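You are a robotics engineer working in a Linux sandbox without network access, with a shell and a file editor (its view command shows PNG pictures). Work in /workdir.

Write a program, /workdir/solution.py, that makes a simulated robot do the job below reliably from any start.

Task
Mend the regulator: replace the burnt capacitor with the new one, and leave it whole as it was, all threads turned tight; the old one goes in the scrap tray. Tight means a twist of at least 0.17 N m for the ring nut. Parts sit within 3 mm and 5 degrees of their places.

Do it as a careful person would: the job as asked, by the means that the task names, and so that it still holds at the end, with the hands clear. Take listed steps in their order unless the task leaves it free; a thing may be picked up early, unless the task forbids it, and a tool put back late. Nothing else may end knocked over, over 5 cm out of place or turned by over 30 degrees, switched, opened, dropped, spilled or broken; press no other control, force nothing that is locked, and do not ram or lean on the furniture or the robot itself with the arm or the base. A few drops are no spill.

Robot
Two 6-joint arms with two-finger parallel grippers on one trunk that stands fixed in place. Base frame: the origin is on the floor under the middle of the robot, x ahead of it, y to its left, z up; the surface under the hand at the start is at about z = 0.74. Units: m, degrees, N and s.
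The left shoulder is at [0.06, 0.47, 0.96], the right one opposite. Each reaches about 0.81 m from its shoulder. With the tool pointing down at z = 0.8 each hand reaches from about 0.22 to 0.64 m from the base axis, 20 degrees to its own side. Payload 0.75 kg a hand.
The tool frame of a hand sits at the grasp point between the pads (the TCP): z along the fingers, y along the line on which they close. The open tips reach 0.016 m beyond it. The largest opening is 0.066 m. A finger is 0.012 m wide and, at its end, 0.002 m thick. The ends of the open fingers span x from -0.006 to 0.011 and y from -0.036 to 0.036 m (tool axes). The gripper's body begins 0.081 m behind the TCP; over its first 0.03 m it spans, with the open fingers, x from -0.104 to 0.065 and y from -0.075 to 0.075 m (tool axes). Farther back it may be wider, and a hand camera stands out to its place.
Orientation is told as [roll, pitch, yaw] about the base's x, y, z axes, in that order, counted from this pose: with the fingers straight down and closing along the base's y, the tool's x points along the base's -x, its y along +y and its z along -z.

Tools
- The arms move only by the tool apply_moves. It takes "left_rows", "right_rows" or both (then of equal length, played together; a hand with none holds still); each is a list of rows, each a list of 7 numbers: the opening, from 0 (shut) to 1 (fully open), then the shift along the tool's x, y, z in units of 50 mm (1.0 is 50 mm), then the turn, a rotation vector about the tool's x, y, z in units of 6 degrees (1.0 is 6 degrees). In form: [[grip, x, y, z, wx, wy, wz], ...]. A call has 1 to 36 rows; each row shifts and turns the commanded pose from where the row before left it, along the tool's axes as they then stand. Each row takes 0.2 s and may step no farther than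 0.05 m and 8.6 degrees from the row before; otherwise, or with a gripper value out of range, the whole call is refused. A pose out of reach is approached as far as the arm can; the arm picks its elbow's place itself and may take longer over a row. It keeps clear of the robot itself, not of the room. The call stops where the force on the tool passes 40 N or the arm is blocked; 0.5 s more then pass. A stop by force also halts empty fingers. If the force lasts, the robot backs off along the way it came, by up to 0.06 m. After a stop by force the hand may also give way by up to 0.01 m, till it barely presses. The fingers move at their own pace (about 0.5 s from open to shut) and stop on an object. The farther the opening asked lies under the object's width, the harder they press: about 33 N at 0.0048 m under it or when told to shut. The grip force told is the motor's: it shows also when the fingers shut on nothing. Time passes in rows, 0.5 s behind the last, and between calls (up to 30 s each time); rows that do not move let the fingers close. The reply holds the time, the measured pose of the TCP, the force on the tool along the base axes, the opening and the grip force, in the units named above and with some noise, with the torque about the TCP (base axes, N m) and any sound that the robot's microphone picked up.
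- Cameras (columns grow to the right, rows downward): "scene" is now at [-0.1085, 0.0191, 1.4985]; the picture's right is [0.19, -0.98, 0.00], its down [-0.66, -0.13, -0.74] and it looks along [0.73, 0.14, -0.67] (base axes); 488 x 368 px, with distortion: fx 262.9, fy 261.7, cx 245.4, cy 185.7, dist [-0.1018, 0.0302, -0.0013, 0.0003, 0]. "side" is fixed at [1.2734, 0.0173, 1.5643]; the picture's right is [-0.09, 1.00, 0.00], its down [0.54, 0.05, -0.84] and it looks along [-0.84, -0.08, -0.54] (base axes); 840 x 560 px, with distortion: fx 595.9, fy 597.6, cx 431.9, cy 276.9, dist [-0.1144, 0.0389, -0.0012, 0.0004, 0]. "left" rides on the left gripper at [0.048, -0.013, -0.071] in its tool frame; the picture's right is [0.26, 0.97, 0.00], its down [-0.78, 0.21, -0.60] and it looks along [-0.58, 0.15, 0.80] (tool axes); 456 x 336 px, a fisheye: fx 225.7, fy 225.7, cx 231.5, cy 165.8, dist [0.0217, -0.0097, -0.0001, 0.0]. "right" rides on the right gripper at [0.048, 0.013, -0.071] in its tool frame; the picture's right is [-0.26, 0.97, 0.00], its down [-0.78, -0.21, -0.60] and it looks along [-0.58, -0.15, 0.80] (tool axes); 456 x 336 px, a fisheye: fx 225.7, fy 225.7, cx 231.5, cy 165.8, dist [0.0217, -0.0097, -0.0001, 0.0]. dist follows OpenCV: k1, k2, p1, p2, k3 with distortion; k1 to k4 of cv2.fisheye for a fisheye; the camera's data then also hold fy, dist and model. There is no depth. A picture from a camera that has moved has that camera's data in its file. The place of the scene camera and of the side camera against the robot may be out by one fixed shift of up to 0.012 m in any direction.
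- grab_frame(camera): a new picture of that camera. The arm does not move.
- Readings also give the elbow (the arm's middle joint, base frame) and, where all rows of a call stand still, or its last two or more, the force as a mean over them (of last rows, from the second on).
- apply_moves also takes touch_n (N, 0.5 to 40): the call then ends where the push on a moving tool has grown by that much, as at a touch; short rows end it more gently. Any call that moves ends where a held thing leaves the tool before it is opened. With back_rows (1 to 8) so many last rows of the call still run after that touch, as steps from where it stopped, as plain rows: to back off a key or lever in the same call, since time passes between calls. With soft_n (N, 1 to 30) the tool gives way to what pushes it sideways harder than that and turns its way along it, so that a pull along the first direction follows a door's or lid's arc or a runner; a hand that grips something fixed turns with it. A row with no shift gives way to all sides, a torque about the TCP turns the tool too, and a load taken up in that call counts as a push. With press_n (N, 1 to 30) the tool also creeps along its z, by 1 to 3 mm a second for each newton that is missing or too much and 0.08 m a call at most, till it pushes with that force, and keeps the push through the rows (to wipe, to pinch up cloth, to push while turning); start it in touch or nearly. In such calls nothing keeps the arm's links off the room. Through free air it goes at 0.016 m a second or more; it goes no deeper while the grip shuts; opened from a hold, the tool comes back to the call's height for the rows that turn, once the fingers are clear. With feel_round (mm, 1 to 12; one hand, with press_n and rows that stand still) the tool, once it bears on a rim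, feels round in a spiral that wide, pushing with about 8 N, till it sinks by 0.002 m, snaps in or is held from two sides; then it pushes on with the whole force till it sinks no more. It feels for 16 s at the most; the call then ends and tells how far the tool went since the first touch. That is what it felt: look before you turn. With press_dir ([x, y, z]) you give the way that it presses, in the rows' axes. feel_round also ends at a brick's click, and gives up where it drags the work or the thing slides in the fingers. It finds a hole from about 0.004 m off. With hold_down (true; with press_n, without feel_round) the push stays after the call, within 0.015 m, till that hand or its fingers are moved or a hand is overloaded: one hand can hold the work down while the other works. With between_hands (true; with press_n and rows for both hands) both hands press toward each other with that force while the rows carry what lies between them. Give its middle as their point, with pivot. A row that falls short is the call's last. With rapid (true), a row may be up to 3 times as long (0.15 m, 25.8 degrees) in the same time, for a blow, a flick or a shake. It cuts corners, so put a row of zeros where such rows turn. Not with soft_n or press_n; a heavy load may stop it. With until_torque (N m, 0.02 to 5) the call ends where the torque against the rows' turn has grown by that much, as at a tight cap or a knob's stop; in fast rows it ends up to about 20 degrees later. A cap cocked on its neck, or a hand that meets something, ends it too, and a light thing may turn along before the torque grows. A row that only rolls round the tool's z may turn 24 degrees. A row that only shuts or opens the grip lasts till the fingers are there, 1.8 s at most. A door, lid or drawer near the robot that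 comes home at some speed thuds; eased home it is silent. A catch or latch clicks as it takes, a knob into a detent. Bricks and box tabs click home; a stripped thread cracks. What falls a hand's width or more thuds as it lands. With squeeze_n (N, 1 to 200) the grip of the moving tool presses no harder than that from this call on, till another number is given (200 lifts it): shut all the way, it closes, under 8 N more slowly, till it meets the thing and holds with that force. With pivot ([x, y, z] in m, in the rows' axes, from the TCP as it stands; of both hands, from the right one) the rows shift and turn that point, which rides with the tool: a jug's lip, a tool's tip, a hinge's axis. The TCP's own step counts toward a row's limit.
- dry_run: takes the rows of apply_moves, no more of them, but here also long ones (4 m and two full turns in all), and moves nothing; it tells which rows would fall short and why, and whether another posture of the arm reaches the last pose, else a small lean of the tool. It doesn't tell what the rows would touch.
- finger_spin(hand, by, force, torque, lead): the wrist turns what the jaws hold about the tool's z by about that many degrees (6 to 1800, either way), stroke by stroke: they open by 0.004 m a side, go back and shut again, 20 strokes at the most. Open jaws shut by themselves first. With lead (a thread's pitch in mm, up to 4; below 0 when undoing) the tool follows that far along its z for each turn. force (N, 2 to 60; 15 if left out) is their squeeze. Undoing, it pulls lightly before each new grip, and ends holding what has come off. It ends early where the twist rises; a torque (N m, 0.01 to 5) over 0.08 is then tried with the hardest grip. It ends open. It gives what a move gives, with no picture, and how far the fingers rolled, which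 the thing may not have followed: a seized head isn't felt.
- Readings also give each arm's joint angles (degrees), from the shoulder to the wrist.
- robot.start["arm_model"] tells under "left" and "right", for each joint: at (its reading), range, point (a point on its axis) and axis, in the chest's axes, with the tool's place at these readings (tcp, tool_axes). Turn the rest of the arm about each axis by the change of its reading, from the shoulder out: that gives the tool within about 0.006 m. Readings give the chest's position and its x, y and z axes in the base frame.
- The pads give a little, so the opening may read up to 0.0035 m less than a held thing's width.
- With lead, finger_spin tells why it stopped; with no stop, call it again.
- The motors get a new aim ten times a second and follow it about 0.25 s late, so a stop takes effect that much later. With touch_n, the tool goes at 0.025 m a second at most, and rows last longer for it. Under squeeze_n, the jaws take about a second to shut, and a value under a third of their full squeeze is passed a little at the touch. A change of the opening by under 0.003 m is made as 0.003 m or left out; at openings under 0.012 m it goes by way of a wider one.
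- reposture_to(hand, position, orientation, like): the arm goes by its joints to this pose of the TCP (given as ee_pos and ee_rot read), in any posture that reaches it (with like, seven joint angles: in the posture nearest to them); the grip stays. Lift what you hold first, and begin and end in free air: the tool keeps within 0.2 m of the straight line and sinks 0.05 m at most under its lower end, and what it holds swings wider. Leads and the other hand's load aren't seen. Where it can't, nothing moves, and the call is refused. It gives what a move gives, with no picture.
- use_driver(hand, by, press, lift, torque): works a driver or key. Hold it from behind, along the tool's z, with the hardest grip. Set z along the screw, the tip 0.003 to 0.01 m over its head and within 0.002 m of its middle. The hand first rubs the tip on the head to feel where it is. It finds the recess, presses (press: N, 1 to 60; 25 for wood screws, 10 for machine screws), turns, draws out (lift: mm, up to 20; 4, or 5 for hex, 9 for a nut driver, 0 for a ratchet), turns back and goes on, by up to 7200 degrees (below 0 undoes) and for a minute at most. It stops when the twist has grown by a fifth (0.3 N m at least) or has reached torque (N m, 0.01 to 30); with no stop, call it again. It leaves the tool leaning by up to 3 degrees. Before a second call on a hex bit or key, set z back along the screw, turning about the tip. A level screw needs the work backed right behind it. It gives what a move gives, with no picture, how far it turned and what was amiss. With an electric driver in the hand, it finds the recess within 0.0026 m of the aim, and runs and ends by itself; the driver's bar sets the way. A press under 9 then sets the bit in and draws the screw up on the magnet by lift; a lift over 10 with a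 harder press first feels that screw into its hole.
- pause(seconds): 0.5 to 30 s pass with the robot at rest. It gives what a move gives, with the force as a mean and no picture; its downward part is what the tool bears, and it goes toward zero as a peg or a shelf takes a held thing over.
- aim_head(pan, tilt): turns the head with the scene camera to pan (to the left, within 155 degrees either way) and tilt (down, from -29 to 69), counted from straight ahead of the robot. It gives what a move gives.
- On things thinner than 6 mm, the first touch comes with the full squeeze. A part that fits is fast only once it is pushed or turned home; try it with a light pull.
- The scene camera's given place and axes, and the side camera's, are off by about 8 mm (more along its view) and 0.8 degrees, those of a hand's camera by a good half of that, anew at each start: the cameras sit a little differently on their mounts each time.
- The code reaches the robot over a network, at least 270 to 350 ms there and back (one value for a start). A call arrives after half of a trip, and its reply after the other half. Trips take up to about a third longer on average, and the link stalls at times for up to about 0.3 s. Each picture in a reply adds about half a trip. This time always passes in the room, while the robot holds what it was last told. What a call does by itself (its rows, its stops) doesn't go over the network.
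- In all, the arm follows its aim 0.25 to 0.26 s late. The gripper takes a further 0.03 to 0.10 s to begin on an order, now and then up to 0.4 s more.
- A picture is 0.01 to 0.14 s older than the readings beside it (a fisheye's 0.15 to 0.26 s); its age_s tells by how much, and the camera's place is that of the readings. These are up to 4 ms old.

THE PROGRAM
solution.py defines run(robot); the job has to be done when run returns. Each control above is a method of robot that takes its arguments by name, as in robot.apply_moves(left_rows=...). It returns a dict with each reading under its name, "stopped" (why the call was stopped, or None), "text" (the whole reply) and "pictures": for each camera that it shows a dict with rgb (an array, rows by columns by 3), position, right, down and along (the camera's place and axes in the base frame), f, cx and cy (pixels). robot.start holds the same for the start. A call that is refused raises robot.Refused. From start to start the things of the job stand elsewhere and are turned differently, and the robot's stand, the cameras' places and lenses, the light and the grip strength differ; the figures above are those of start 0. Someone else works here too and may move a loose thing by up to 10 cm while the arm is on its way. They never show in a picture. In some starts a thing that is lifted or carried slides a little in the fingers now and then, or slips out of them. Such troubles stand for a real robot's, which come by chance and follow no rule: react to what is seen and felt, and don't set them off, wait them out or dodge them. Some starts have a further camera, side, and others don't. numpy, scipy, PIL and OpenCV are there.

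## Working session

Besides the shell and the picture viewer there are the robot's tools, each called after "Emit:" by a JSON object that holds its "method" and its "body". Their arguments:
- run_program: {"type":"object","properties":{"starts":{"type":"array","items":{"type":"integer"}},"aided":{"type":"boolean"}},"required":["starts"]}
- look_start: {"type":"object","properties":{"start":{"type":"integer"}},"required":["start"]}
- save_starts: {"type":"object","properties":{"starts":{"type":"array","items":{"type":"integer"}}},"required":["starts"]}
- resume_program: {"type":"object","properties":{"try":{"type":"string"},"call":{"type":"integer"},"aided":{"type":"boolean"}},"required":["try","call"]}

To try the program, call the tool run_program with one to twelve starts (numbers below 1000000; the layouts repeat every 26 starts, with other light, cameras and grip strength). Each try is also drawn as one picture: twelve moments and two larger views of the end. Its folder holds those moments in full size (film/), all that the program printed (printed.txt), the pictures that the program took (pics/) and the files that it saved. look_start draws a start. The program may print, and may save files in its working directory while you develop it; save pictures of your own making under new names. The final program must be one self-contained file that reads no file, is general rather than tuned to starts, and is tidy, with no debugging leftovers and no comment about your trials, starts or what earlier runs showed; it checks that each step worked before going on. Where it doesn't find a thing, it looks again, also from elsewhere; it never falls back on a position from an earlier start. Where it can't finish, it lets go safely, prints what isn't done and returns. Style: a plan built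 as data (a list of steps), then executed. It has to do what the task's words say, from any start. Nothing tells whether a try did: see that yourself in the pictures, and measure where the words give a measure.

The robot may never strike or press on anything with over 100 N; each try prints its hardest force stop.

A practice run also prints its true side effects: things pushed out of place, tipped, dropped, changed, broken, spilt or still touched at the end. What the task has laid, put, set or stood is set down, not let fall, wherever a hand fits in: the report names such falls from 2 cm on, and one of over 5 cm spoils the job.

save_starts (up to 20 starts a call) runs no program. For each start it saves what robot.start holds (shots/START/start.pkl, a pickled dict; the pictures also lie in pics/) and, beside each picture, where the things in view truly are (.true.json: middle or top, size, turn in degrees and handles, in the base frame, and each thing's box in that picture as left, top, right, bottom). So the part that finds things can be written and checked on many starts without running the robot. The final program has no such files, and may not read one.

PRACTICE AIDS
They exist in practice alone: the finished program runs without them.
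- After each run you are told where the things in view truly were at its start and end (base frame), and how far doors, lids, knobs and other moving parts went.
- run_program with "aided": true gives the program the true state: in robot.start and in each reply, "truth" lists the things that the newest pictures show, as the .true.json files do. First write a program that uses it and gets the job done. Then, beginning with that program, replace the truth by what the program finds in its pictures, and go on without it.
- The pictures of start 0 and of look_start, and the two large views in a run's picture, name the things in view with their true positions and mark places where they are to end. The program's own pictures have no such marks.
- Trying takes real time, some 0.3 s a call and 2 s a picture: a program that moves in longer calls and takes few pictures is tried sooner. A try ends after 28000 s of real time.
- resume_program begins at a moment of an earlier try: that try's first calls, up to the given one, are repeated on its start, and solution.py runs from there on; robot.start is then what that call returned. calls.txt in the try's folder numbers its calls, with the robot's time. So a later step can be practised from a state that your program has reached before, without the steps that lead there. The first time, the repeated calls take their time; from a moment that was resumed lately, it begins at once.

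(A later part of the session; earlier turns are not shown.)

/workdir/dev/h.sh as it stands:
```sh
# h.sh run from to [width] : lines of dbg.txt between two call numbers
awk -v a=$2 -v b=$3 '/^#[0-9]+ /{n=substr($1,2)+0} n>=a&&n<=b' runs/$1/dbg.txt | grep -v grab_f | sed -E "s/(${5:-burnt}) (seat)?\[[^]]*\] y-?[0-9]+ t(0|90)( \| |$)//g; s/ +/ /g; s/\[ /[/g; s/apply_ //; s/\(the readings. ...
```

```bash
cd /workdir; sh dev/h.sh 046_start3 288 382 215 'knob|cover|new c|burnt' | sed -E 's/\["right hand out of reach, approached as far as the arm can//'; sh dev/h.sh 046_start2 300 322 215 'knob|cover|new c|burnt'
```

```text
#288 t=547.4 R2 [314.8 -22.3 783.8][0.2 -0.1 -90.7] F[-3.6 -8.6 -3.2] T[19 -19 4] w56.8 g33 
#289 t=548.5 R1 [315.6 -21.1 784.8][0.5 0.1 -90.8] F[3.6 5.8 -2.1] T[-21 23 -5] w66.0 g0 
#290 t=551.0 R8 [315.9 -19.8 828.9][0.4 0.3 -90.9] F[0.7 0.6 -7.2] T[24 -21 6] w66.0 g0 
 T: nut [224 -197 740] y-59 t0 | regul [318 -21 740] y-90 t0
 search regulator [315.4 -23.3 740. ][0. 0. -90.8] 0.67 0.8s
 look right regulator True {'board': 0.95, 'regul': 0.67, 'nut': 0.79, 'knob': 0.78, 'new c': 0.57} eps [-0.2 -1.2 -0.6 -0.2 0.2 0. ] rel [2.7 -0.7 -1.1 -0.1 -0.3 0.1] err [-2.6 -2.3 -0.8]
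 inspect cover 0.77 [0. -0. 0. -0. -0.1 0. ]
== checkpoint 291 refitcove
===== refit ('nut',)
#292 dry_ru t=None ["right hand would fall short: row 2 (row 2: the arm would meet the robot's body; short by 0.035 m and 2.0 degrees; no clear posture reaches the last pose from here; it does with the tool turned b
#293 dry_ru t=None ["right hand would fall short: row 2 (row 2: the arm would meet the robot's body; short by 0.037 m and 10.0 degrees; no clear posture reaches the last pose from here; it does with the tool turned 
#294 dry_ru t=None ['every row is in reach']
#295 dry_ru t=None ["right hand would fall short: row 2 (row 2: the arm would meet the robot's body; short by 0.035 m and 2.0 degrees; no clear posture reaches the last pose from here; it does with the tool turned b
#296 dry_ru t=None ["right hand would fall short: row 2 (row 2: the arm would meet the robot's body; short by 0.037 m and 10.0 degrees; no clear posture reaches the last pose from here; it does with the tool turned 
#297 dry_ru t=None ['every row is in reach']
#298 t=561.3 R23 [221.6 -199.1 824.4][0.6 -0.3 0.2] F[-0.1 1.8 5.2] T[-24 15 -5] w66.0 g0 
 T: nut [224 -197 740] y-59 t0 | regul [318 -21 740] y-90 t0
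 look right nut True {'board': 0.63, 'tray': 0.79, 'nut': 0.78, 'knob': 0.82} eps [-0.2 0.2 0.5 0.1 -0.1 0.1] rel [-1.5 -0. 1. 0.2 0.3 0.1] err [-4.1 -2.7 -30.9]
#300 t=564.2 R5 [221.8 -201. 781.1][-0. 0.2 0.2] F[-0.5 -0.2 4.7] T[-29 9 4] w66.0 g0 
 T: nut [224 -197 740] y-59 t0 | regul [318 -21 740] y-90 t0
 look right nut True {'board': 0.56, 'tray': 0.81, 'nut': 0.85, 'knob': 0.84} eps [-0. 0.2 -0.6 -0. 0. 0.1] rel [-0.1 0.1 -1.2 -0.1 -0.2 -0. ] err [-4. -2.8 -30.9]
#302 t=566.8 R6 [221.5 -200.3 767.6][-0.1 0.1 0. ] F[0.3 -0.5 5.4] T[-25 21 -4] w43.0 g0 : row 4 (row 4: the arm would meet the robot's body; short by 0.008
#303 t=568.1 R4 [221.4 -200.4 767.4][-0.1 0.1 0. ] F[-1.2 -1.1 3.7] T[-18 17 -7] w43.0 g0 : row 2 (row 2: the arm would meet the robot's body; short by 0.01
#304 t=569.4 R4 [221.4 -200.5 767.1][-0. 0. 0.] F[2.3 3. 3.7] T[-24 16 -6] w43.0 g0 : row 2 (row 2: the arm would meet the robot's body; short by 0.01 m and
#305 t=570.7 R4 [221.4 -200.7 766.9][-0.1 0. 0. ] F[0.5 0.1 4.4] T[-25 18 -7] w43.0 g0 : row 2 (row 2: the arm would meet the robot's body; short by 0.01 m 
#306 t=572.0 R4 [221.3 -200.8 766.8][-0.1 0. 0. ] F[0.5 1.4 2.4] T[-5 8 -6] w43.0 g0 : row 2 (row 2: the arm would meet the robot's body; short by 0.009 m a
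#307 t=573.3 R4 [221. -200.7 766.7][-0.1 0.1 0. ] F[-1.7 -4.3 2.3] T[17 1 -5] w43.0 g0 : row 2 (row 2: the arm would meet the robot's body; short by 0.01 m 
#308 t=574.6 R4 [220.9 -201. 766.4][-0.2 0.1 0. ] F[-2.4 -4.3 2. ] T[30 -8 -3] w43.0 g0 : row 2 (row 2: the arm would meet the robot's body; short by 0.009 
#309 t=575.9 R4 [220.9 -201. 766.4][-0.3 0.1 0.1] F[-2.4 -5.5 3.3] T[10 2 -9] w43.0 g0 : row 2 (row 2: the arm would meet the robot's body; short by 0.009 m
#310 t=577.1 R4 [220.7 -201.1 766.2][-0.3 0.2 0.1] F[-3. -5.6 3.1] T[1 4 -5] w43.0 g0 : row 2 (row 2: the arm would meet the robot's body; short by 0.008 m 
#311 t=578.5 R4 [220.9 -200.8 766.2][-0.3 0.2 0.1] F[-2.2 -5.1 2.9] T[2 3 -5] w43.0 g0 : row 2 (row 2: the arm would meet the robot's body; short by 0.01 m 
#312 t=580.2 R1 [221.6 -199.3 766.2][0.1 0.1 0.1] F[-2.2 -2.9 3.9] T[-20 13 -4] w0.0 g26 
!!!! refit nut: the fingers missed the nut
== checkpoint 312 trouble
#313 t=582.5 R7 [222. -198.9 799.8][0.5 -0.2 0.2] F[-0.1 0.1 -8.7] T[27 -14 -1] w0.0 g26 
#314 dry_ru t=None ['every row is in reach']
#315 dry_ru t=None ['every row is in reach']
#316 t=585.9 R6 [222.9 -197.7 823. ][0.6 -0.3 0.2] F[-0.1 -0.3 -8.1] T[30 -13 1] w0.0 g25 
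#317 t=591.8 R23 [220.7 -201.2 818.8][-0.1 -0. -89.8] F[1.8 3.2 2.2] T[-15 18 -8] w66.0 g0 
 T: nut [224 -197 740] y-59 t0 | regul [318 -21 740] y-90 t0
 look right nut True {'nut': 0.74} eps [-0.2 0.1 1.3 -0. 0. 0. ] rel [-0. -0.5 2. -0. -0. -0.1] err [-3.7 -2.9 -30.9]
#319 t=593.7 R5 [220.4 -201.6 820.6][-0.1 -0.1 -89.8] F[1.1 2.9 3.1] T[-27 19 -3] w66.0 g0 : row 2 (row 2: the arm would meet the robot's body; short by 0.0
 T: nut [224 -197 740] y-59 t0 | regul [318 -21 740] y-90 t0
 look right nut True {'nut': 0.75} eps [-0.1 0.1 1.3 -0.1 0. 0. ] rel [-0.2 -0.2 0.1 0. -0. 0. ] err [-3.4 -3. -30.9]
#321 t=595.9 R10 [220.5 -201.6 820.4][0. -0. -89.8] F[1.4 0.4 -0.2] T[-1 5 -8] w43.0 g0 : row 2 (row 2: the arm would meet the robot's body; short by 0.01 m
#322 t=597.5 R10 [220.5 -201.4 803.9][-0.2 -0.3 -89.9] F[0.2 1.5 4.8] T[-27 19 -7] w43.0 g0 : row 4 (row 4: the arm would meet the robot's body; short by 0.
#323 t=598.9 R8 [221. -200.4 802.3][0. -0.1 -90. ] F[1.2 -0.1 5.4] T[-23 18 -5] w43.0 g0 : row 2 (row 2: the arm would meet the robot's body; short by 0.006
#324 t=600.2 R8 [221.5 -199.5 801.4][0.2 0.2 -90. ] F[1.3 1.5 3.6] T[-25 20 -7] w43.0 g0 : row 2 (row 2: the arm would meet the robot's body; short by 0.008
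#325 t=601.5 R8 [221. -199.4 801.2][0.2 0.2 -90. ] F[-0.3 0.9 5.1] T[-24 17 -8] w43.0 g0 : row 2 (row 2: the arm would meet the robot's body; short by 0.007
#326 t=603.0 R8 [220.9 -199.8 796.9][0. -0. -90.] F[-0.7 -3.7 4.4] T[-23 21 -12] w43.0 g0 : row 2 (row 2: the arm would meet the robot's body; short by 0.00
#327 t=604.3 R7 [221. -199.8 796.3][0.1 -0.1 -90. ] F[-2.3 -3.9 3.5] T[-23 16 -5] w43.0 g0 : row 2 (row 2: the arm would meet the robot's body; short by 0.0
#328 t=605.7 R7 [221. -199.7 796.2][0. -0. -90.1] F[-2.4 -2.7 4.5] T[-20 19 -5] w43.0 g0 : row 2 (row 2: the arm would meet the robot's body; short by 0.01 
#329 t=607.0 R7 [221.1 -199.6 796.2][0. -0. -90.1] F[-2.7 -3.4 3.4] T[-20 17 -8] w43.0 g0 : row 2 (row 2: the arm would meet the robot's body; short by 0.01
#330 t=608.3 R7 [221.1 -199.5 796.2][0. -0. -90.1] F[-1.8 -1.8 3.6] T[-17 16 -6] w43.0 g0 : row 2 (row 2: the arm would meet the robot's body; short by 0.00
#331 t=609.7 R1 [221.2 -199.3 796.2][0. -0. -90.1] F[0.2 -1.5 3.2] T[-24 18 -4] w0.0 g26 
!!!! refit nut: the fingers missed the nut
== checkpoint 331 trouble
#332 dry_ru t=None ["right hand would fall short: row 2 (row 2: the arm would meet the robot's body; short by 0.008 m and 2.0 degrees; no clear posture reaches the last pose from here; it does with the tool turned b
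#333 dry_ru t=None ["right hand would fall short: row 2 (row 2: the arm would meet the robot's body; short by 0.009 m and 11.0 degrees; no clear posture reaches the last pose from here; it does with the tool turned 
#334 dry_ru t=None ["right hand would fall short: row 2 (row 2: the arm would meet the robot's body; short by 0.011 m and 24.0 degrees; no clear posture reaches the last pose from here; it does with the tool turned 
#335 dry_ru t=None ["right hand would fall short: row 2 (row 2: the arm would meet the robot's body; short by 0.01 m and 35.0 degrees; no clear posture reaches the last pose from here; it does with the tool turned b
#336 dry_ru t=None ["right hand would fall short: row 2 (row 2: the arm would meet the robot's body; short by 0.008 m and 32.0 degrees; no clear posture reaches the last pose from here; it does with the tool turned 
#337 dry_ru t=None ["right hand would fall short: row 2 (row 2: the arm would meet the robot's body; short by 0.008 m and 42.0 degrees; no clear posture reaches the last pose from here; it does with the tool turned 
#338 dry_ru t=None ["right hand would fall short: row 2 (row 2: the arm would meet the robot's body; short by 0.008 m and 47.0 degrees; another posture of the arm reaches the last pose)"]
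#339 dry_ru t=None ["right hand would fall short: row 2 (row 2: the arm would meet the robot's body; short by 0.008 m and 2.0 degrees; no clear posture reaches the last pose from here; it does with the tool turned b
#340 dry_ru t=None ["right hand would fall short: row 2 (row 2: the arm would meet the robot's body; short by 0.009 m and 11.0 degrees; no clear posture reaches the last pose from here; it does with the tool turned 
#341 dry_ru t=None ["right hand would fall short: row 2 (row 2: the arm would meet the robot's body; short by 0.011 m and 24.0 degrees; no clear posture reaches the last pose from here; it does with the tool turned 
#342 dry_ru t=None ["right hand would fall short: row 2 (row 2: the arm would meet the robot's body; short by 0.01 m and 35.0 degrees; no clear posture reaches the last pose from here; it does with the tool turned b
#343 dry_ru t=None ["right hand would fall short: row 2 (row 2: the arm would meet the robot's body; short by 0.008 m and 32.0 degrees; no clear posture reaches the last pose from here; it does with the tool turned 
#344 dry_ru t=None ["right hand would fall short: row 2 (row 2: the arm would meet the robot's body; short by 0.008 m and 42.0 degrees; no clear posture reaches the last pose from here; it does with the tool turned 
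#345 dry_ru t=None ["right hand would fall short: row 2 (row 2: the arm would meet the robot's body; short by 0.008 m and 47.0 degrees; another posture of the arm reaches the last pose)"]
#346 t=617.8 R6 [221.8 -198.7 817.4][0.2 0.2 -89.9] F[0.4 -0.1 -9.5] T[24 -16 3] w0.0 g25 
#347 t=626.4 R36 [219.7 -201.1 821.1][0. -0.4 93.8] F[0. 1.3 -6.3] T[24 -22 7] w65.9 g0 
#348 t=631.1 R19 [218.7 -201.3 822. ][-0.1 -0.1 -179.9] F[1.7 5.1 -6.7] T[24 -9 -4] w65.9 g0 
 T: nut [224 -197 740] y-59 t0 | regul [318 -21 740] y-90 t0
 look right nut True {'regul': 0.67, 'nut': 0.7, 'knob': 0.77} eps [-0.5 -0.1 0.8 0.1 0.1 0.2] rel [0.1 -0.3 -0.4 -0.1 0.2 0.2] err [-3.5 -2.9 -30.9]
#350 t=633.8 R5 [217.9 -198.4 782. ][-0.2 0.1 -179.7] F[1. 2.1 4.8] T[-25 20 -12] w65.9 g0 
 T: nut [224 -197 740] y-59 t0 | regul [318 -21 740] y-90 t0
 look right nut True {'regul': 0.61, 'nut': 0.7, 'knob': 0.74} eps [-0.4 -0.2 -0. 0. -0. 0. ] rel [0.3 -0.1 -0.9 0.1 -0.1 -0.1] err [-3.4 -2.8 -30.9]
#352 t=636.8 R6 [220.5 -201.5 757.6][0.3 -0.1 -179.8] F[-2.5 -3.2 7.4] T[-24 7 10] w42.8 g0 
#353 t=638.5 R4 [221. -200.6 757.4][0.1 0.1 -179.9] F[1.8 1.3 -7. ] T[-2 7 -6] w42.9 g0 
#354 t=640.1 R4 [220.7 -198.3 759.8][-0.4 0. 179.7] F[3.9 5.9 -7.6] T[-11 0 7] w42.9 g0 
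#355 t=641.9 R4 [219.1 -198.3 758.3][-0.4 0. -180. ] F[0.8 0. 4.6] T[-12 10 0] w42.9 g0 
#356 t=643.2 R1 [219.2 -198.6 758.1][-0.2 0.3 -180. ] F[2.3 1.7 4.1] T[-22 22 -10] w23.5 g33 
#357 t=645.5 R7 [219. -197.4 777.8][-0.3 0.2 -180. ] F[-0.2 -1. -10.2] T[29 -10 -4] w23.5 g33 
#358 t=647.8 L7 [318. 37.4 836. ][-0.1 48.4 88.7] F[0.6 -1.1 -7.5] T[-18 20 -14] w65.9 g0 
 T: nut [224 -194 761] y-58 t0 | regul [318 -21 740] y-90 t0
 look left regulator True {'board': 0.87, 'tray': 0.47, 'regul': 0.57, 'knob': 0.81, 'new c': 0.6} eps [0.1 0.4 0.3 -0.2 0.1 0.1] rel [-0.1 0.8 0.6 -0. -0.2 -0.3] err [-2.4 -1.9 -0.6]
#360 t=650.7 L4 [318. 34.8 815. ][-0.4 48.3 89.1] F[-3.8 5. 4.4] T[-15 15 -14] w0.0 g26 
#361 t=653.0 L7 [314.3 37.4 795. ][0.6 47.4 89.5] F[-5.2 3.7 3.4] T[13 -15 24] w0.0 g26 
#362 t=654.7 L4 [316.7 36.2 797.6][0.2 48. 90. ] F[8. -9.2 -10.9] T[-21 14 -20] w0.0 g25 
#363 t=657.6 L10 [313.3 35. 794.3][1.2 48.5 90.5] F[-4.6 3.5 18.3] T[-19 2 17] w0.0 g26 
#364 t=665.1 R33 [315.7 -53. 850.3][-0.1 0.9 39.4] F[-3.2 -5.7 1.5] T[-23 20 -1] w23.5 g33 
 T: nut seat[1 0 50] y-108 t1 | regul [318 -21 740] y-90 t0
 grip nut 0.43 moved [-0.6 -0.1 -0. -0. 0. -0. ] seat [0.7 -0.1 18.1]
 look right regulator True {'board': 0.56, 'tray': 0.81, 'regul': 0.59} eps [-0.6 -0.2 0. -0.1 -0. -0. ] rel [0.1 -2.8 0.1 -0. -0.1 0.2] err [0.2 -2. -0.8]
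#366 t=667.9 R4 [318.4 -51.9 826.4][-0.3 0.1 39.5] F[0.4 1.6 3.3] T[-19 21 -5] w23.5 g33 
 T: nut seat[0 3 27] y-108 t0 | regul [318 -21 740] y-90 t0
 grip nut 0.47 moved [-0.1 -0.1 0.1 -0. 0. -0. ] seat [0.6 -0.2 18.2]
 look right regulator True {'board': 0.54, 'tray': 0.42, 'regul': 0.4} eps [-0.2 -0.3 -0.4 -0.1 -0.1 -0.1] rel [0.2 -0.4 -0.6 0. -0.1 -0.1] err [1. -2. -0.6]
#368 t=670.5 R4 [319.3 -52.9 824.6][-0.3 0.3 39.2] F[-1.8 -2.8 2.8] T[-30 6 5] w23.5 g33 
#369 t=672.9 R7 [318.5 -53.2 814.2][-0.3 1. 39.1] F[-5.1 -8. 3.3] T[-28 9 5] w23.5 g33 
#370 t=674.6 R4 [318.5 -50.9 814.4][-0.1 0.4 39.3] F[6. 9.7 -3.9] T[-26 23 -5] w23.5 g33 
#371 t=676.4 R4 [318.4 -51.3 814.3][0.1 -0.1 39.4] F[8. 15.5 -4.8] T[-24 21 -9] w23.5 g33 
#372 t=678.0 R4 [318.6 -51.6 814.9][-0.2 -0.1 39.6] F[-4.1 -5.5 -0.7] T[20 -4 -5] w23.5 g33 
#373 t=680.5 R8 [319.4 -52.5 810. ][-0.4 0.6 39.6] F[-8.8 -12.3 13.3] T[17 -5 7] w23.5 g33 
== checkpoint 373 refitnut
===== fasten ()
#374 t=683.0 R8 [318.8 -52.9 809.7][-0.2 -1. -102. ] F[-3.2 -4.7 13.3] T[14 14 2] w23.5 g33 until_torque=0.08 
#375 t=684.5 R3 [319.2 -51.2 810.2][0.1 -0.6 -102.7] F[0.6 2. -4.1] T[-27 24 -1] w23.5 g33 
#376 t=685.6 R1 [321.2 -49. 812. ][0.3 -0.2 -102.7] F[-2.2 -2. -4. ] T[11 5 -8] w37.5 g0 
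#377 t=688.1 R8 [322.3 -48.9 812.9][-0.2 -0.3 38.3] F[6.7 10.7 -4.9] T[-19 18 -7] w37.5 g0 
 T: nut seat[-1 3 8] y112 t7 | regul [319 -21 740] y-90 t0
 search regulator [318.1 -21. 740. ][0. 0. -92.1] 0.4 0.9s
 look right regulator False {'board': 0.58, 'new c': 0.72} eps [-0.5 0.7 0.3 -0.1 0. 0.1] rel [0.7 1. 0.8 -0.1 -0. 1.6] err [-0.9 -0. -2.1]
!!!! fasten: the regulator did not stay in place
== checkpoint 378 trouble
#379 t=692.4 R7 [321.8 -47.1 843.3][0.1 -0.1 38.8] F[-0.2 0.5 -7.6] T[20 -21 1] w37.5 g0 
#380 t=694.7 L7 [314.2 37.3 823.6][-0.3 47.9 89. ] F[7.5 -7.3 -8.3] T[-15 19 -13] w0.0 g25 
#381 t=696.9 L6 [313.1 38.3 845. ][-0. 47.5 89.2] F[0.9 -0.9 -7.7] T[-10 16 -9] w0.0 g26 
#382 t=698.6 L4 [321.1 37.9 841.4][-0.1 48.5 87.9] F[-7.5 6.9 3.5] T[7 -12 25] w65.6 g0 
#300 t=541.3 R5 [231.7 -197.1 780.5][-0. 0.2 -0.1] F[1.1 1.8 4.3] T[-23 20 -4] w66.0 g0 
 T: nut [236 -193 740] y-57 t0 | regul [319 -20 740] y-91 t0
 look right nut True {'board': 0.56, 'tray': 0.91, 'nut': 0.82, 'knob': 0.72} eps [0.3 -0.1 -0.4 -0.1 0. -0.1] rel [0.3 0.2 -0.8 -0.1 -0.2 -0.1] err [-5.8 -5. -33.1]
#302 t=544.2 R6 [232. -197.8 758.4][0. 0. -0.1] F[1.2 2.8 4.2] T[-20 19 -2] w43.0 g0 
#303 t=545.5 R1 [232.2 -198. 758.3][0.1 -0.3 -0.2] F[2.6 5. 9.3] T[-49 18 8] w23.5 g33 
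#304 t=547.8 R7 [234.3 -194.3 782.4][0.9 -0.8 -0.1] F[0.5 -0.2 -8.2] T[5 -3 -2] w23.5 g33 
#305 t=550.0 L7 [316.7 36.3 838.5][-0.5 47.9 88.4] F[0.9 -0.6 -8.1] T[-19 23 -12] w66.0 g0 
 T: nut [238 -189 764] y-56 t1 | regul [319 -20 740] y-91 t0
 look left regulator True {'board': 0.9, 'regul': 0.57, 'knob': 0.83, 'new c': 0.86} eps [-0.1 0. -0.4 0. 0. 0. ] rel [-0.3 -0.5 -0.8 -0. 0.1 0. ] err [-3.9 -3.5 -0.3]
#307 t=552.7 L4 [316.7 36.1 810.1][-0.3 47.9 88.7] F[-5.9 6.6 4.7] T[19 -16 1] w0.0 g24 
#308 t=554.7 L6 [315.7 35.1 798. ][-0. 48. 88.5] F[-5.1 5.5 5.1] T[21 -18 5] w0.0 g25 
#309 t=557.4 L9 [316.5 32.9 793.6][1.2 48.8 90. ] F[-1.8 -1.1 16.7] T[-24 3 19] w0.0 g24 
#310 t=561.0 R14 [316.7 -53.1 851.9][0.1 0.1 38.5] F[-8. -13.1 -0.9] T[28 -15 -3] w23.5 g33 
 T: nut seat[-1 1 51] y73 t1 | regul [319 -20 740] y-91 t0
 grip nut 0.38 moved [0. -0.1 0.9 -0. 0. 0. ] seat [2.1 -0.1 19.2]
 look right regulator True {'board': 0.42, 'regul': 0.39, 'new c': 0.73} eps [-1.2 0.5 0.3 0. -0.2 0.2] rel [-0.7 -4.6 0.9 0.2 0.1 0.1] err [-1.4 -3.4 -0.2]
#312 t=563.7 R4 [316.9 -50.9 827.7][0. -0.2 38.9] F[2.3 2.6 3.3] T[-28 14 3] w23.5 g33 
 T: nut seat[-1 3 26] y73 t1 | regul [319 -20 740] y-91 t0
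 grip nut 0.39 moved [-0.2 -0.1 0.4 -0. 0. 0. ] seat [1.9 -0.2 19.6]
 search regulator [316.7 -23.2 740. ][0. 0. -92.7] 0.37 18.2s
 look right regulator False {'board': 0.39, 'new c': 0.73} eps [-0.7 0.1 0.1 -0. -0. 0.1] rel [0.5 2. -0.2 -0.2 -0.1 1.4] err [-2.3 -3.2 -1.7]
!!!! refit nut: the regulator is not where it was
== checkpoint 313 trouble
#314 t=585.2 R7 [317.7 -52.3 856.1][0.1 0.1 38.8] F[0.2 0.8 -7.8] T[26 -14 -5] w23.5 g33 
#315 t=587.4 L7 [317.3 35.5 823.8][-0.3 48.2 88.6] F[7.8 -7.1 -8. ] T[-4 5 8] w0.0 g25 
#316 t=589.5 L6 [317.1 36.6 848.6][-0.2 47.9 88.6] F[0.7 -1.7 -7.5] T[6 -10 24] w0.0 g25 
#317 t=594.9 L19 [297.4 377.7 981.1][-1. 0.3 44.9] F[5.1 -2. -3.4] T[-22 -20 5] w66.0 g0 
#318 t=597.5 R9 [301.9 -49.3 869.2][0. -0. 60.1] F[9.2 15.3 -3.1] T[3 7 -8] w23.5 g33 
 T: nut [306 -47 850] y4 t1 | regul [319 -20 740] y-91 t0
 grip nut 0.42 moved [-0.2 -0. 0.4 -0. 0. 0. ] seat [1.7 -0.3 20. ]
 look right regulator True {'board': 0.7, 'tray': 0.63, 'regul': 0.48} eps [0.2 0.3 -0.3 -0.1 0.1 0. ] rel [-1.2 -1.8 -0.5 -0.1 -0.1 -1.4] err [-0.2 -4. -0.3]
#320 t=603.3 L19 [321.2 39.1 833.4][0.2 47.3 88.5] F[-4.8 6.6 4.4] T[-2 8 -26] w66.0 g0 
 T: nut [306 -47 851] y4 t1 | regul [319 -20 740] y-91 t0
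 look left regulator True {'board': 0.82, 'regul': 0.54, 'knob': 0.82, 'new c': 0.75} eps [0.4 -0.2 -0.5 -0. 0.1 -0.1] rel [0.5 3.8 -0.2 -0.1 -0. 0. ] err [-3.6 -3.5 -0.5]
#322 t=605.8 L4 [319.5 35.3 809.7][-0.3 48.1 88.7] F[2.1 -1.5 4.1] T[-6 8 -26] w0.0 g26 
```

```bash
cd /workdir; ls; ls dev; wc -l dev/*.py; cat dev/mk.sh; cat dev/x6.py
```

```text
dev
old
pics
runs
shots
solution.py
start0
v
b1.py
bak031
bak034
bak041
bundle.py
cams014.pkl
dbg.py
e1.py
e10.py
e11.py
e12.py
e13.py
e14.py
e2.py
e3.py
e4.py
e5.py
e6.py
e7.py
e8.py
e9.py
f.sh
f1.py
fing.pkl
fing.py
g.sh
g1.py
h.sh
harness.py
inject.txt
j1.py
kin0.py
lib0.py
lib1.py
lock
m1.py
mk.sh
mont.py
off.py
rep.py
show.py
sub.py
t1.py
t10.py
t11.py
t12.py
t13.py
t14.py
t2.py
t20.py
t21.py
t22.py
t23.py
t24.py
t25.py
t26.py
t27.py
t3.py
t30.py
t31.py
t32.py
t33.py
t34.py
t35.py
t36.py
t37.py
t38.py
t39.py
t4.py
t40.py
t41.pkl
t41.py
t42.py
t43.py
t44.py
t45.py
t46.py
t47.py
t5.py
t6.py
t7.py
t8.py
t9.py
trk0.py
true028.pkl
v1.py
vis0.py
w1.py
x0.py
x1.py
x2.py
x3.py
x4.py
x5.py
x6.py
   217 dev/b1.py
    40 dev/bundle.py
    19 dev/dbg.py
    20 dev/e1.py
    48 dev/e10.py
    26 dev/e11.py
   166 dev/e12.py
    25 dev/e13.py
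    61 dev/e14.py
    18 dev/e2.py
    19 dev/e3.py
    12 dev/e4.py
    19 dev/e5.py
    13 dev/e6.py
    10 dev/e7.py
     5 dev/e8.py
    42 dev/e9.py
    58 dev/f1.py
    71 dev/fing.py
   100 dev/g1.py
   108 dev/harness.py
   603 dev/j1.py
    29 dev/kin0.py
    44 dev/lib0.py
    38 dev/lib1.py
   197 dev/m1.py
    11 dev/mont.py
    23 dev/off.py
    20 dev/rep.py
    14 dev/show.py
     6 dev/sub.py
     7 dev/t1.py
    16 dev/t10.py
    30 dev/t11.py
    11 dev/t12.py
    11 dev/t13.py
    16 dev/t14.py
    13 dev/t2.py
    20 dev/t20.py
    18 dev/t21.py
    15 dev/t22.py
    50 dev/t23.py
    15 dev/t24.py
    15 dev/t25.py
    16 dev/t26.py
    14 dev/t27.py
    11 dev/t3.py
    25 dev/t30.py
    13 dev/t31.py
    10 dev/t32.py
     9 dev/t33.py
    11 dev/t34.py
    15 dev/t35.py
    18 dev/t36.py
    13 dev/t37.py
    11 dev/t38.py
    17 dev/t39.py
     9 dev/t4.py
    18 dev/t40.py
    24 dev/t41.py
    25 dev/t42.py
    12 dev/t43.py
    22 dev/t44.py
    10 dev/t45.py
    12 dev/t46.py
     4 dev/t47.py
    26 dev/t5.py
    10 dev/t6.py
    27 dev/t7.py
    23 dev/t8.py
    14 dev/t9.py
    60 dev/trk0.py
   319 dev/v1.py
    39 dev/vis0.py
   125 dev/w1.py
    66 dev/x0.py
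     4 dev/x1.py
     7 dev/x2.py
    16 dev/x3.py
    34 dev/x4.py
    17 dev/x5.py
    17 dev/x6.py
  3442 total
cd /workdir/dev; cat g1.py v1.py f1.py m1.py w1.py b1.py j1.py harness.py "$@" > ../solution.py
def run(robot):
    cases=[(.228,.213,.215,0),(.232,.22,.222,35),(.236,.228,.23,-30),(.24,.235,.218,-60),(.226,.24,.24,15),(.245,.216,.225,70)]
    for i,case in enumerate(cases):
        try: os.mkdir(f'/workdir/dev/lock/{i}'); break
        except FileExistsError: continue
    builtins.print('CASE',case)
    job=Job(robot); b=job.bench
    play(job,PLAN[:5])
    def put(name,grips,pose):
        part=b[name]; note('===== put',name)
        try: job.take(part,[('right',g) for g in grips],[pose]); job.set_down(part,lambda:pose)
        except Trouble as e: print('put',name,e); job.recover()
    put('cover',[g for g in (shift(z=17*MM)@turn('x',r)@grasp(0,0) for r in (16,-16)) if (b['cover'].pose@g)[0,2]<0],standing(case[0],-.31,TABLE_TOP,-90))
    put('nut',[grasp(2,90,20,pad=2)],standing(case[1],-.2,TABLE_TOP,-90))
    put('knob',[grasp(3.5,90-case[3],20,pad=2)],standing(case[2],-.12,TABLE_TOP,-90+case[3]))
    peek(job,'right')
    play(job,PLAN[7:])
```

```bash
cd /workdir/dev; cat g1.py m1.py
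```

```text
import copy
import itertools

import cv2
import numpy as np
from scipy.ndimage import map_coordinates
from scipy.spatial.transform import Rotation

MM = 0.001
UP = np.array([0.0, 0.0, 1.0])


# ---------------------------------------------------------------- poses (4 x 4 matrices)

def frame(p=(0, 0, 0), R=np.eye(3)):
    T = np.eye(4)
    T[:3, :3], T[:3, 3] = R, p
    return T


def shift(x=0.0, y=0.0, z=0.0):
    return frame((x, y, z))


def turn(axis, degrees):
    return frame(R=Rotation.from_euler(axis, degrees, degrees=True).as_matrix())


def inv(T):
    return frame(-T[:3, :3].T @ T[:3, 3], T[:3, :3].T)


def apply(T, points):
    return np.asarray(points) @ T[:3, :3].T + T[:3, 3]


def unit(v):
    return v / (np.linalg.norm(v, axis=-1, keepdims=True) + 1e-12)


def rotvec(R):
    return Rotation.from_matrix(R).as_rotvec()


def nudged(T, d):
    """T shifted by d[:3] and turned by d[3:] about its own origin, both in the outer axes."""
    return frame(T[:3, 3] + d[:3], Rotation.from_rotvec(d[3:]).as_matrix() @ T[:3, :3])


def between(A, B):
    """The nudge that takes A to B."""
    return np.r_[B[:3, 3] - A[:3, 3], rotvec(B[:3, :3] @ A[:3, :3].T)]


def gap(A, B):
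    """Distance (m) and angle (degrees) between two poses."""
    d = between(A, B)
    return np.linalg.norm(d[:3]), np.degrees(np.linalg.norm(d[3:]))


def yaw_of(T):
    return np.degrees(np.arctan2(T[1, 0] - T[0, 1], T[0, 0] + T[1, 1]))


def tilt_of(T):
    return np.degrees(np.arccos(np.clip(T[2, 2], -1, 1)))


def standing(x, y, z, yaw):
    return shift(x, y, z) @ turn('z', yaw)


def wrap(degrees, period=360.0):
    return (degrees + period / 2) % period - period / 2


def nearest_rotation(M):
    u, _, vt = np.linalg.svd(np.asarray(M, float))
    return u @ vt


def spread(mm, degrees):
    """Standard deviations of a pose, as a nudge."""
    return np.r_[np.broadcast_to(mm, 3) * MM, np.radians(np.broadcast_to(degrees, 3))]


def variance(*spreads):
    return np.diag(np.concatenate(spreads) ** 2)


def up(pose, mm):
    return shift(z=mm * MM) @ pose


def slid(A, B):
    """A, slid and turned on a level surface to lie as near to B as it can."""
    return nudged(A, between(A, B) * [1, 1, 0, 0, 0, 1])


DOWN = frame(R=np.diag([-1.0, 1.0, -1.0]))


# ---------------------------------------------------------------- arms

JOINTS = [0, 1, 3, 4, 5, 6]
WRIST, REACH, PLATE_REACH = 0.2, 0.57, 0.275
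OPENING = 0.066
GIVE = np.radians([0.3, 0.32, 0.28, 0.4, 0.4, 0.0])
DRAG = np.radians([[-0.04, -1.07, -0.38, -0.04, -0.1, 0.0], [0.04, 0.59, 0.35, 0.04, 0.1, 0.0]])


class Arm:
    """The kinematics of one arm."""

    def __init__(self, start, side):
        model = start['arm_model'][side]
        chest = frame(start['chest position'], nearest_rotation(np.array(start['chest axes']).T))
        self.at, self.range = np.radians(model['at'])[JOINTS], np.radians(model['range'])[JOINTS]
        self.points = apply(chest, np.array(model['point'])[JOINTS])
        self.axes = unit(np.array(model['axis'])[JOINTS]) @ chest[:3, :3].T
        self.tool = chest @ frame(model['tcp'], nearest_rotation(np.array(model['tool_axes']).T))
        self.shoulder = self.points[1]

    def chain(self, q):
        """The tool's pose and its Jacobian."""
        R, t, axes, points = np.eye(3), np.zeros(3), np.empty((6, 3)), np.empty((6, 3))
        for j in range(6):
            axes[j], points[j] = R @ self.axes[j], R @ self.points[j] + t
            R = R @ cv2.Rodrigues(self.axes[j] * (q[j] - self.at[j]))[0]
            t = points[j] - R @ self.points[j]
        T = frame(t, R) @ self.tool
        return T, np.vstack([np.cross(axes, T[:3, 3] - points).T, axes.T])

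    def forward(self, q):
        return self.chain(q)[0]

    def solve(self, T, q):
        for _ in range(25):
            now, J = self.chain(q)
            miss = between(now, T)
            if abs(miss).max() < 2e-6:
                break
            step = np.linalg.solve(J.T @ J + 1e-5 * np.eye(6), J.T @ miss)
            q = q + step * min(1.0, 0.3 / abs(step).max())
        return q

    def stretch(self, T):
        """How far the wrist is from the shoulder with the tool at T."""
        return np.linalg.norm(apply(T, [0, 0, -WRIST]) - self.shoulder)


def line(A, B, step, degrees=5.5):
    """Poses on the straight way from A to B, without A."""
    dist, angle = gap(A, B)
    n = max(1, int(np.ceil(max(dist / step, angle / degrees))))
    return [nudged(A, between(A, B) * (i + 1) / n) for i in range(n)]


class Hand:
    """Moves one hand to true poses, making up for the joints' friction and for the errors of their readings.
    skew holds those errors as all pictures so far tell them, offset as the last picture does."""

    def __init__(self, link, start, side):
        self.link, self.side, self.arm = link, side, Arm(start, side)
        self.offset, self.skew, self.looked = np.zeros(6), np.zeros(6), False
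        self.drag, self.grip = DRAG.copy(), 1.0
        self.update(start)
        pic = Picture(start['pictures'][side])
        self.mount = fit_mount(pic, inv(self.read) @ pic.told, self.width)[0]

    def update(self, reply):
        value = lambda name: np.array(reply[f'{self.side}_{name}'], float)
        self.read = frame(value('ee_pos'), Rotation.from_euler('xyz', value('ee_rot'), degrees=True).as_matrix()) @ DOWN
        self.q = self.arm.solve(self.read, np.radians(value('joint angles'))[JOINTS])
        self.force, self.torque = value('wrist_force'), value('ft_torque')
        self.width, self.squeeze = float(value('width')), float(value('grasp_force'))

    @property
    def pose(self):
        return self.arm.forward(self.q + self.offset)

    def posture(self, pose):
        """The joint angles for a pose, with the elbow up and the wrist bent down."""
        q = self.arm.solve(pose, np.radians([45, 35, 80, 0, 60, 0]))
        if q[4] < 0:
            q = self.arm.solve(pose, q * [1, 1, 1, 1, -1, 1] + [0, 0, 0, np.pi, 0, np.pi])
        return wrap(q - self.offset, 2 * np.pi)

    def strain(self, pose):
        """Above 1 where a pose is out of reach, too near the end of a joint's range or has the wrist nearly straight."""
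        q = self.posture(pose)
        room = np.minimum(q - self.arm.range[:, 0], self.arm.range[:, 1] - q).min()
        return max(self.arm.stretch(pose) / REACH, 1.1 - room, 1.25 - q[4])

    def halfway(self, pose):
        """A pose between the present one and another, turned the way round that the wrist can follow."""
        return frame((self.pose[:3, 3] + pose[:3, 3]) / 2, self.arm.forward((self.q + self.posture(pose)) / 2 + self.offset)[:3, :3])

    def clears(self, pose):
        """Whether the arm can stand at a pose with a little room to the plate on which it is mounted."""
        if pose[0, 3] > PLATE_REACH:
            return True
        aim = self.arm.forward(self.posture(shift(x=-5 * MM) @ pose))
        reply = self.link.call('dry_run', **{self.side + '_rows': steps([self.read, self.halfway(pose), aim], self.grip)})
        return 'no clear posture' not in reply['text']

    def lead(self):
        """How far each joint's aim lies beyond the joint, judged by its motor's torque."""
        T, J = self.arm.chain(self.q)
        lever = J[:3, :3].T - np.cross(J[3:, :3].T, WRIST * T[:3, 2])
        return -GIVE * np.r_[lever @ self.force, J[3:, 3:].T @ self.torque]

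    def rows(self, path, grip, push):
        """Rows that take the hand along a path of true poses and end with a push, and each joint's last travel."""
        q, lead = self.q, self.lead()
        aims, travel = [self.arm.forward(q + lead)], np.zeros(6)
        for i, pose in enumerate(path):
            step = self.arm.solve(pose, q + self.offset) - self.offset - q
            travel = np.where(step * travel > 0, travel + step, step)
            lead = lead + (np.where(step > 0, self.drag[1], self.drag[0]) - lead) * np.minimum(0.85, abs(travel) / np.radians(0.15))
            if i == 0:
                aims += line(aims[-1], self.arm.forward(q + lead), 0.04)
            q = q + step
            aims += line(aims[-1], self.arm.forward(q + lead), 0.048, 8.0)
        if push is not None:
            strain = GIVE * (self.arm.chain(q)[1][:3].T @ push)
            lead = lead + (np.where(strain > 0, self.drag[1], self.drag[0]) - lead) * np.minimum(1, abs(strain) / np.radians(0.3))
            aims += line(aims[-1], self.arm.forward(q + lead + strain), 0.005)
        return steps(aims, grip), travel

    def send(self, rows, **options):
        for i in range(0, len(rows), 36):
            reply = self.link.call('apply_moves', **{self.side + '_rows': rows[i:i + 36]}, **options)
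            if reply['stopped']:
                break
        self.grip = rows[-1][0]
        return reply['stopped']

    def move(self, *poses, grip=None, step=0.03, push=None, **options):
        """Goes through the poses; tells why it was stopped, if it was."""
        path = [self.pose]
        for pose in poses:
            path += line(path[-1], pose, step)
        rows, travel = self.rows(path[1:], self.grip if grip is None else grip, push)
        stopped = self.send(rows + [row(rows[-1][0])] * 2, **options)
        if not stopped and not options and push is None:
            seen = np.clip(self.lead(), DRAG[0] - np.radians(0.5), DRAG[1] + np.radians(0.5))
            for k, moved in enumerate((travel < -np.radians(1), travel > np.radians(1))):
                self.drag[k, 1:3] += 0.5 * (moved * (seen - self.drag[k]))[1:3]
        return stopped

    def settle(self, pose, mm, **options):
        """Goes to a pose and corrects till the hand reads it, asking a little less each time."""
        for allowed in mm * np.linspace(1, 2.6, 9):
            stopped = self.move(pose, **options)
            miss = between(self.pose, pose)
            if stopped or (np.linalg.norm(miss[:3] * [1, 1, 0.7]) < allowed * MM and gap(self.pose, pose)[1] < 0.6 * allowed):
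                break
        return stopped

    def ease(self):
        """Takes the strain out of the joints, so that the hand doesn't jump when it lets go."""
        aim = self.arm.forward(self.q + self.lead())
        return self.send(steps([aim] + line(aim, self.arm.forward(self.q), 0.01), self.grip))

    def roll(self, degrees, pace=20, **options):
        """Rolls about the tool's own axis, clockwise as seen from the wrist, by at most pace degrees a row."""
        n = int(abs(degrees) / (pace + 0.1)) + 1
        return self.send([row(self.grip, spin=(0, 0, np.radians(degrees) / n))] * n, **options)

    def fingers(self, width, **options):
        return self.send([row(min(1.0, width / OPENING))], **options)


def row(grip, move=(0, 0, 0), spin=(0, 0, 0)):
    return [float(v) for v in (grip, *np.divide(move, 0.05), *np.degrees(spin) / 6)]


def steps(aims, grip):
    return [row(grip, s[:3, 3], rotvec(s[:3, :3])) for s in (inv(a) @ b for a, b in zip(aims, aims[1:]))]


class Link:
    """Passes calls to the robot and their readings to the hands."""

    def __init__(self, robot):
        self.robot, self.heard, self.time = robot, '', 0.0
        self.hands = [Hand(self, robot.start, side) for side in ('left', 'right')]

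    def call(self, name, **arguments):
        reply = getattr(self.robot, name)(**arguments)
        self.time = reply.get('time_s', self.time)
        self.heard = ' '.join(line for line in reply['text'].splitlines() if line.startswith('heard'))
        for hand in self.hands:
            if hand.side + '_ee_pos' in reply:
                hand.update(reply)
        return reply
```

```bash
cd /workdir/dev; cat w1.py
```

```text
# ---------------------------------------------------------------- the things of the job

TABLE_TOP, BOARD_TOP = 0.74, 0.764
SHAFT, SOCKET = 30.0, -22.0
BELLY = 18.5 * MM
DIGITS = [(30, -21.5, 2.3, 'red ink'), (11.6, -10.7, 1.1, 'ink'), (11.1, 10.8, 2.3, 'ink'), (30, 21.5, 2.3, 'ink'), (48.6, 10.8, 2.2, 'ink')]


def walls(x, y, height, thick, floor, material, **options):
    """An open box."""
    return [Box(a, b, (0, height), material, **options) for a, b in (
        ((-x, x), (y - thick, y)), ((-x, x), (-y, thick - y)), ((x - thick, x), (-y, y)), ((-x, thick - x), (-y, y)))
    ] + [Box((-x, x), (-y, y), (0, floor), material, 0)]


# Each thing's origin is the middle of its foot; x runs along the regulator, toward its knob.
SHAPES = {
    'table': [Box((-2000, 2000), (-2000, 2000), (-10, 0), 'table', 0)],
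    'board': [Box((-300, 300), (-160, 160), (0, 24), 'board', 8, 'board edge')],
    'tray': [Box((-55, 55), (-44.3, 44.3), (0, 24), 'red', corner=10), Box((-30, 30), (-44.5, -44), (5, 20), 'white', 0)],
    'regulator': walls(60, 29, 11, 2.8, 2, 'slate') + [
        Box((-49, 49), (-25, 25), (2, 5), 'green'), Box((-34.9, -9.1), (-21.9, 21.9), (5, 16), 'white', 2),
        Box((-47.7, -38.5), (-12, 12), (5, 14), 'blue', 2), Drum(13, (5, 29.5), 'black', 2, SHAFT),
        Drum(9.5, (29, 38), 'black', 0, SHAFT), Drum(6.2, (38, 51), 'white', 1.5, SHAFT), Drum(2.9, (51, 62), 'white', 1.5, SHAFT)],
    'cover': [Box((-60.2, 60.2), (-29.2, 29.2), (0, 31), 'cream'), Drum(6.1, (31, 31.05), 'ink', 1.5, SHAFT)] + [
        Box((x - w, x + w), (y - 4.1, y + 4.1), (31, 31.05), ink, 2, corner=0.5) for x, y, w, ink in DIGITS],
    'nut': [Drum(12.2, (0, 8.7), 'polished brass', sides='brass'), Drum(6.35, (8.7, 8.8), 'hole', 1.0)],
    'knob': [Drum(14.5, (0, 14.7), 'gloss', sides='black'), Box((-1.0, 1.4), (-13.5, -3), (15.8, 16.2), 'white', 1.0)],
    'burnt capacitor': [Box((-8.7, 8.7), (-17.6, 17.6), (6, 31), 'brown', 1.5)],
    'new capacitor': [Box((-9, 9), (-18, 18), (6, 31), 'gloss', 1.5)],
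}
SIZES = {'board': (600, 320, 24), 'tray': (110, 90, 24), 'regulator': (120, 58, 62), 'cover': (120, 58, 31), 'nut': (25, 25, 9),
         'knob': (30, 30, 16), 'burnt capacitor': (18, 36, 31), 'new capacitor': (18, 36, 31)}
SEATS = {name: shift(x * MM, 0, z * MM) for name, x, z in (
    ('cover', 0, 11), ('nut', SHAFT, 42), ('knob', SHAFT, 53), ('burnt capacitor', SOCKET, 6), ('new capacitor', SOCKET, 6))}

# The ways in which a thing may rest on a surface, each with the swing of yaw that covers all its looks.
UPRIGHT, LYING, UPTURNED = np.eye(4), shift(BELLY, 0, 9 * MM) @ turn('y', -90), shift(z=31 * MM) @ turn('y', 180)
RESTS = {'board': [(UPRIGHT, 20)], 'tray': [(UPRIGHT, 90)], 'regulator': [(UPRIGHT, 180)], 'cover': [(UPRIGHT, 180)],
         'nut': [(UPRIGHT, 0)], 'knob': [(UPRIGHT, 180)], 'burnt capacitor': [(LYING, 90), (UPTURNED, 90)],
         'new capacitor': [(up(UPRIGHT, 2), 90), (LYING, 90), (UPTURNED, 90)]}


# The print on a capacitor's broad sides, a character to the millimetre. It tells which end of a lying capacitor is its top.
PRINT = """
..####....####.........#####..
...####...###.....#..#.###....
....###...####....#..#####....
...###....#####...##.#######..
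..###.......###...########....
..####.##.####....#######.....
...###.....###.....###........
..............................
..............................
..............................
.....##..###..####...##...#...
.....#######..####...##..##...
....########.##..#....##.##...
...#####.######..#....####....
...######..#######.....###....
....#########.####.....###....
.........###...##.......#.....
"""


def read_print(pic, camera, pose):
    """Seeks the print on a capacitor that lies near a pose, either way round. Gives its likeness and the capacitor's pose by it."""
    marks = np.pad([[c == '#' for c in text] for text in PRINT.split()], ((2, 1), (0, 0))).astype(np.float32)
    marks = cv2.GaussianBlur(cv2.resize(marks, None, fx=2, fy=2), (0, 0), 1.2)
    z, y = np.mgrid[19.75:-20:-0.5, -24.75:25:0.5]
    face, found = np.stack([9 + 0 * y, y, z], -1) * MM, []
    for yaw in np.add.outer((0, 180), range(-9, 10, 3)).flat:
        middle = pose @ shift(z=BELLY) @ turn('x', yaw)
        uv = pic.project(apply(inv(camera) @ middle, face))
        shade = features(pic.sample(uv))[..., 0]
        likeness = cv2.matchTemplate(shade, marks, cv2.TM_CCOEFF_NORMED)
        v, u = np.unravel_index(likeness.argmax(), likeness.shape)
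        found.append((likeness.max(), middle @ shift(0, (u - 20) * MM / 2, (20 - v) * MM / 2 - BELLY)))
    return max(found, key=lambda f: f[0])


def gripper_shapes(width):
    """A rough hull of a gripper in its tool's axes, to tell what it hides from the other hand's camera."""
    w = width / 2 / MM
    return [Box(x, (-y, y), z, 'unknown', 0) for x, y, z in (
        ((-8, 13), w + 8, (0, 18)), ((-15, 17), w + 16, (-20, 0)), ((-32, 27), w + 26, (-70, -20)),
        ((-32, 32), 78, (-120, -62)), ((-106, 67), 35, (-200, -78)))]


def gripper_points(width):
    """Points on the underside of a gripper (fingers, rail, motor and camera), in its tool's axes."""
    body = [np.mgrid[a:b:5j, -y:y:5j, z:z + 1].reshape(3, -1).T * MM for a, b, y, z in (
        (-30, 30, 75, -81), (-104, 65, 35, -81), (30, 66, 35, -62))]
    return np.vstack(finger_hulls(width) + body)


class Thing:
    """A rigid thing. Its seat is its pose on its host: the regulator, a hand, or the room (None)."""

    def __init__(self, name):
        self.name, self.shapes, self.size = name, SHAPES[name], np.array(SIZES.get(name, (0, 0, 0))) * MM
        self.host, self.seat, self.rest, self.fallen = None, None, UPRIGHT, False

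    @property
    def pose(self):
        return self.seat if self.host is None else self.host.pose @ self.seat

    @property
    def root(self):
        return self.host.root if isinstance(self.host, Thing) else self

    @property
    def hull(self):
        return apply(self.pose, corners(self.size * [-0.5, -0.5, 0], self.size * [0.5, 0.5, 1]))

    def covers(self, points, margin=0.0):
        """Which points lie over or under this thing."""
        pose = self.pose
        local = ((points - apply(pose, self.size * UP / 2)) * [1, 1, 0]) @ pose[:3, :3]
        return (abs(local) < np.maximum(self.size / 2 + margin, 1e-3)).all(-1)

    def put(self, pose, host=None):
        self.host, self.seat = host, pose if host is None else inv(host.pose) @ pose
```

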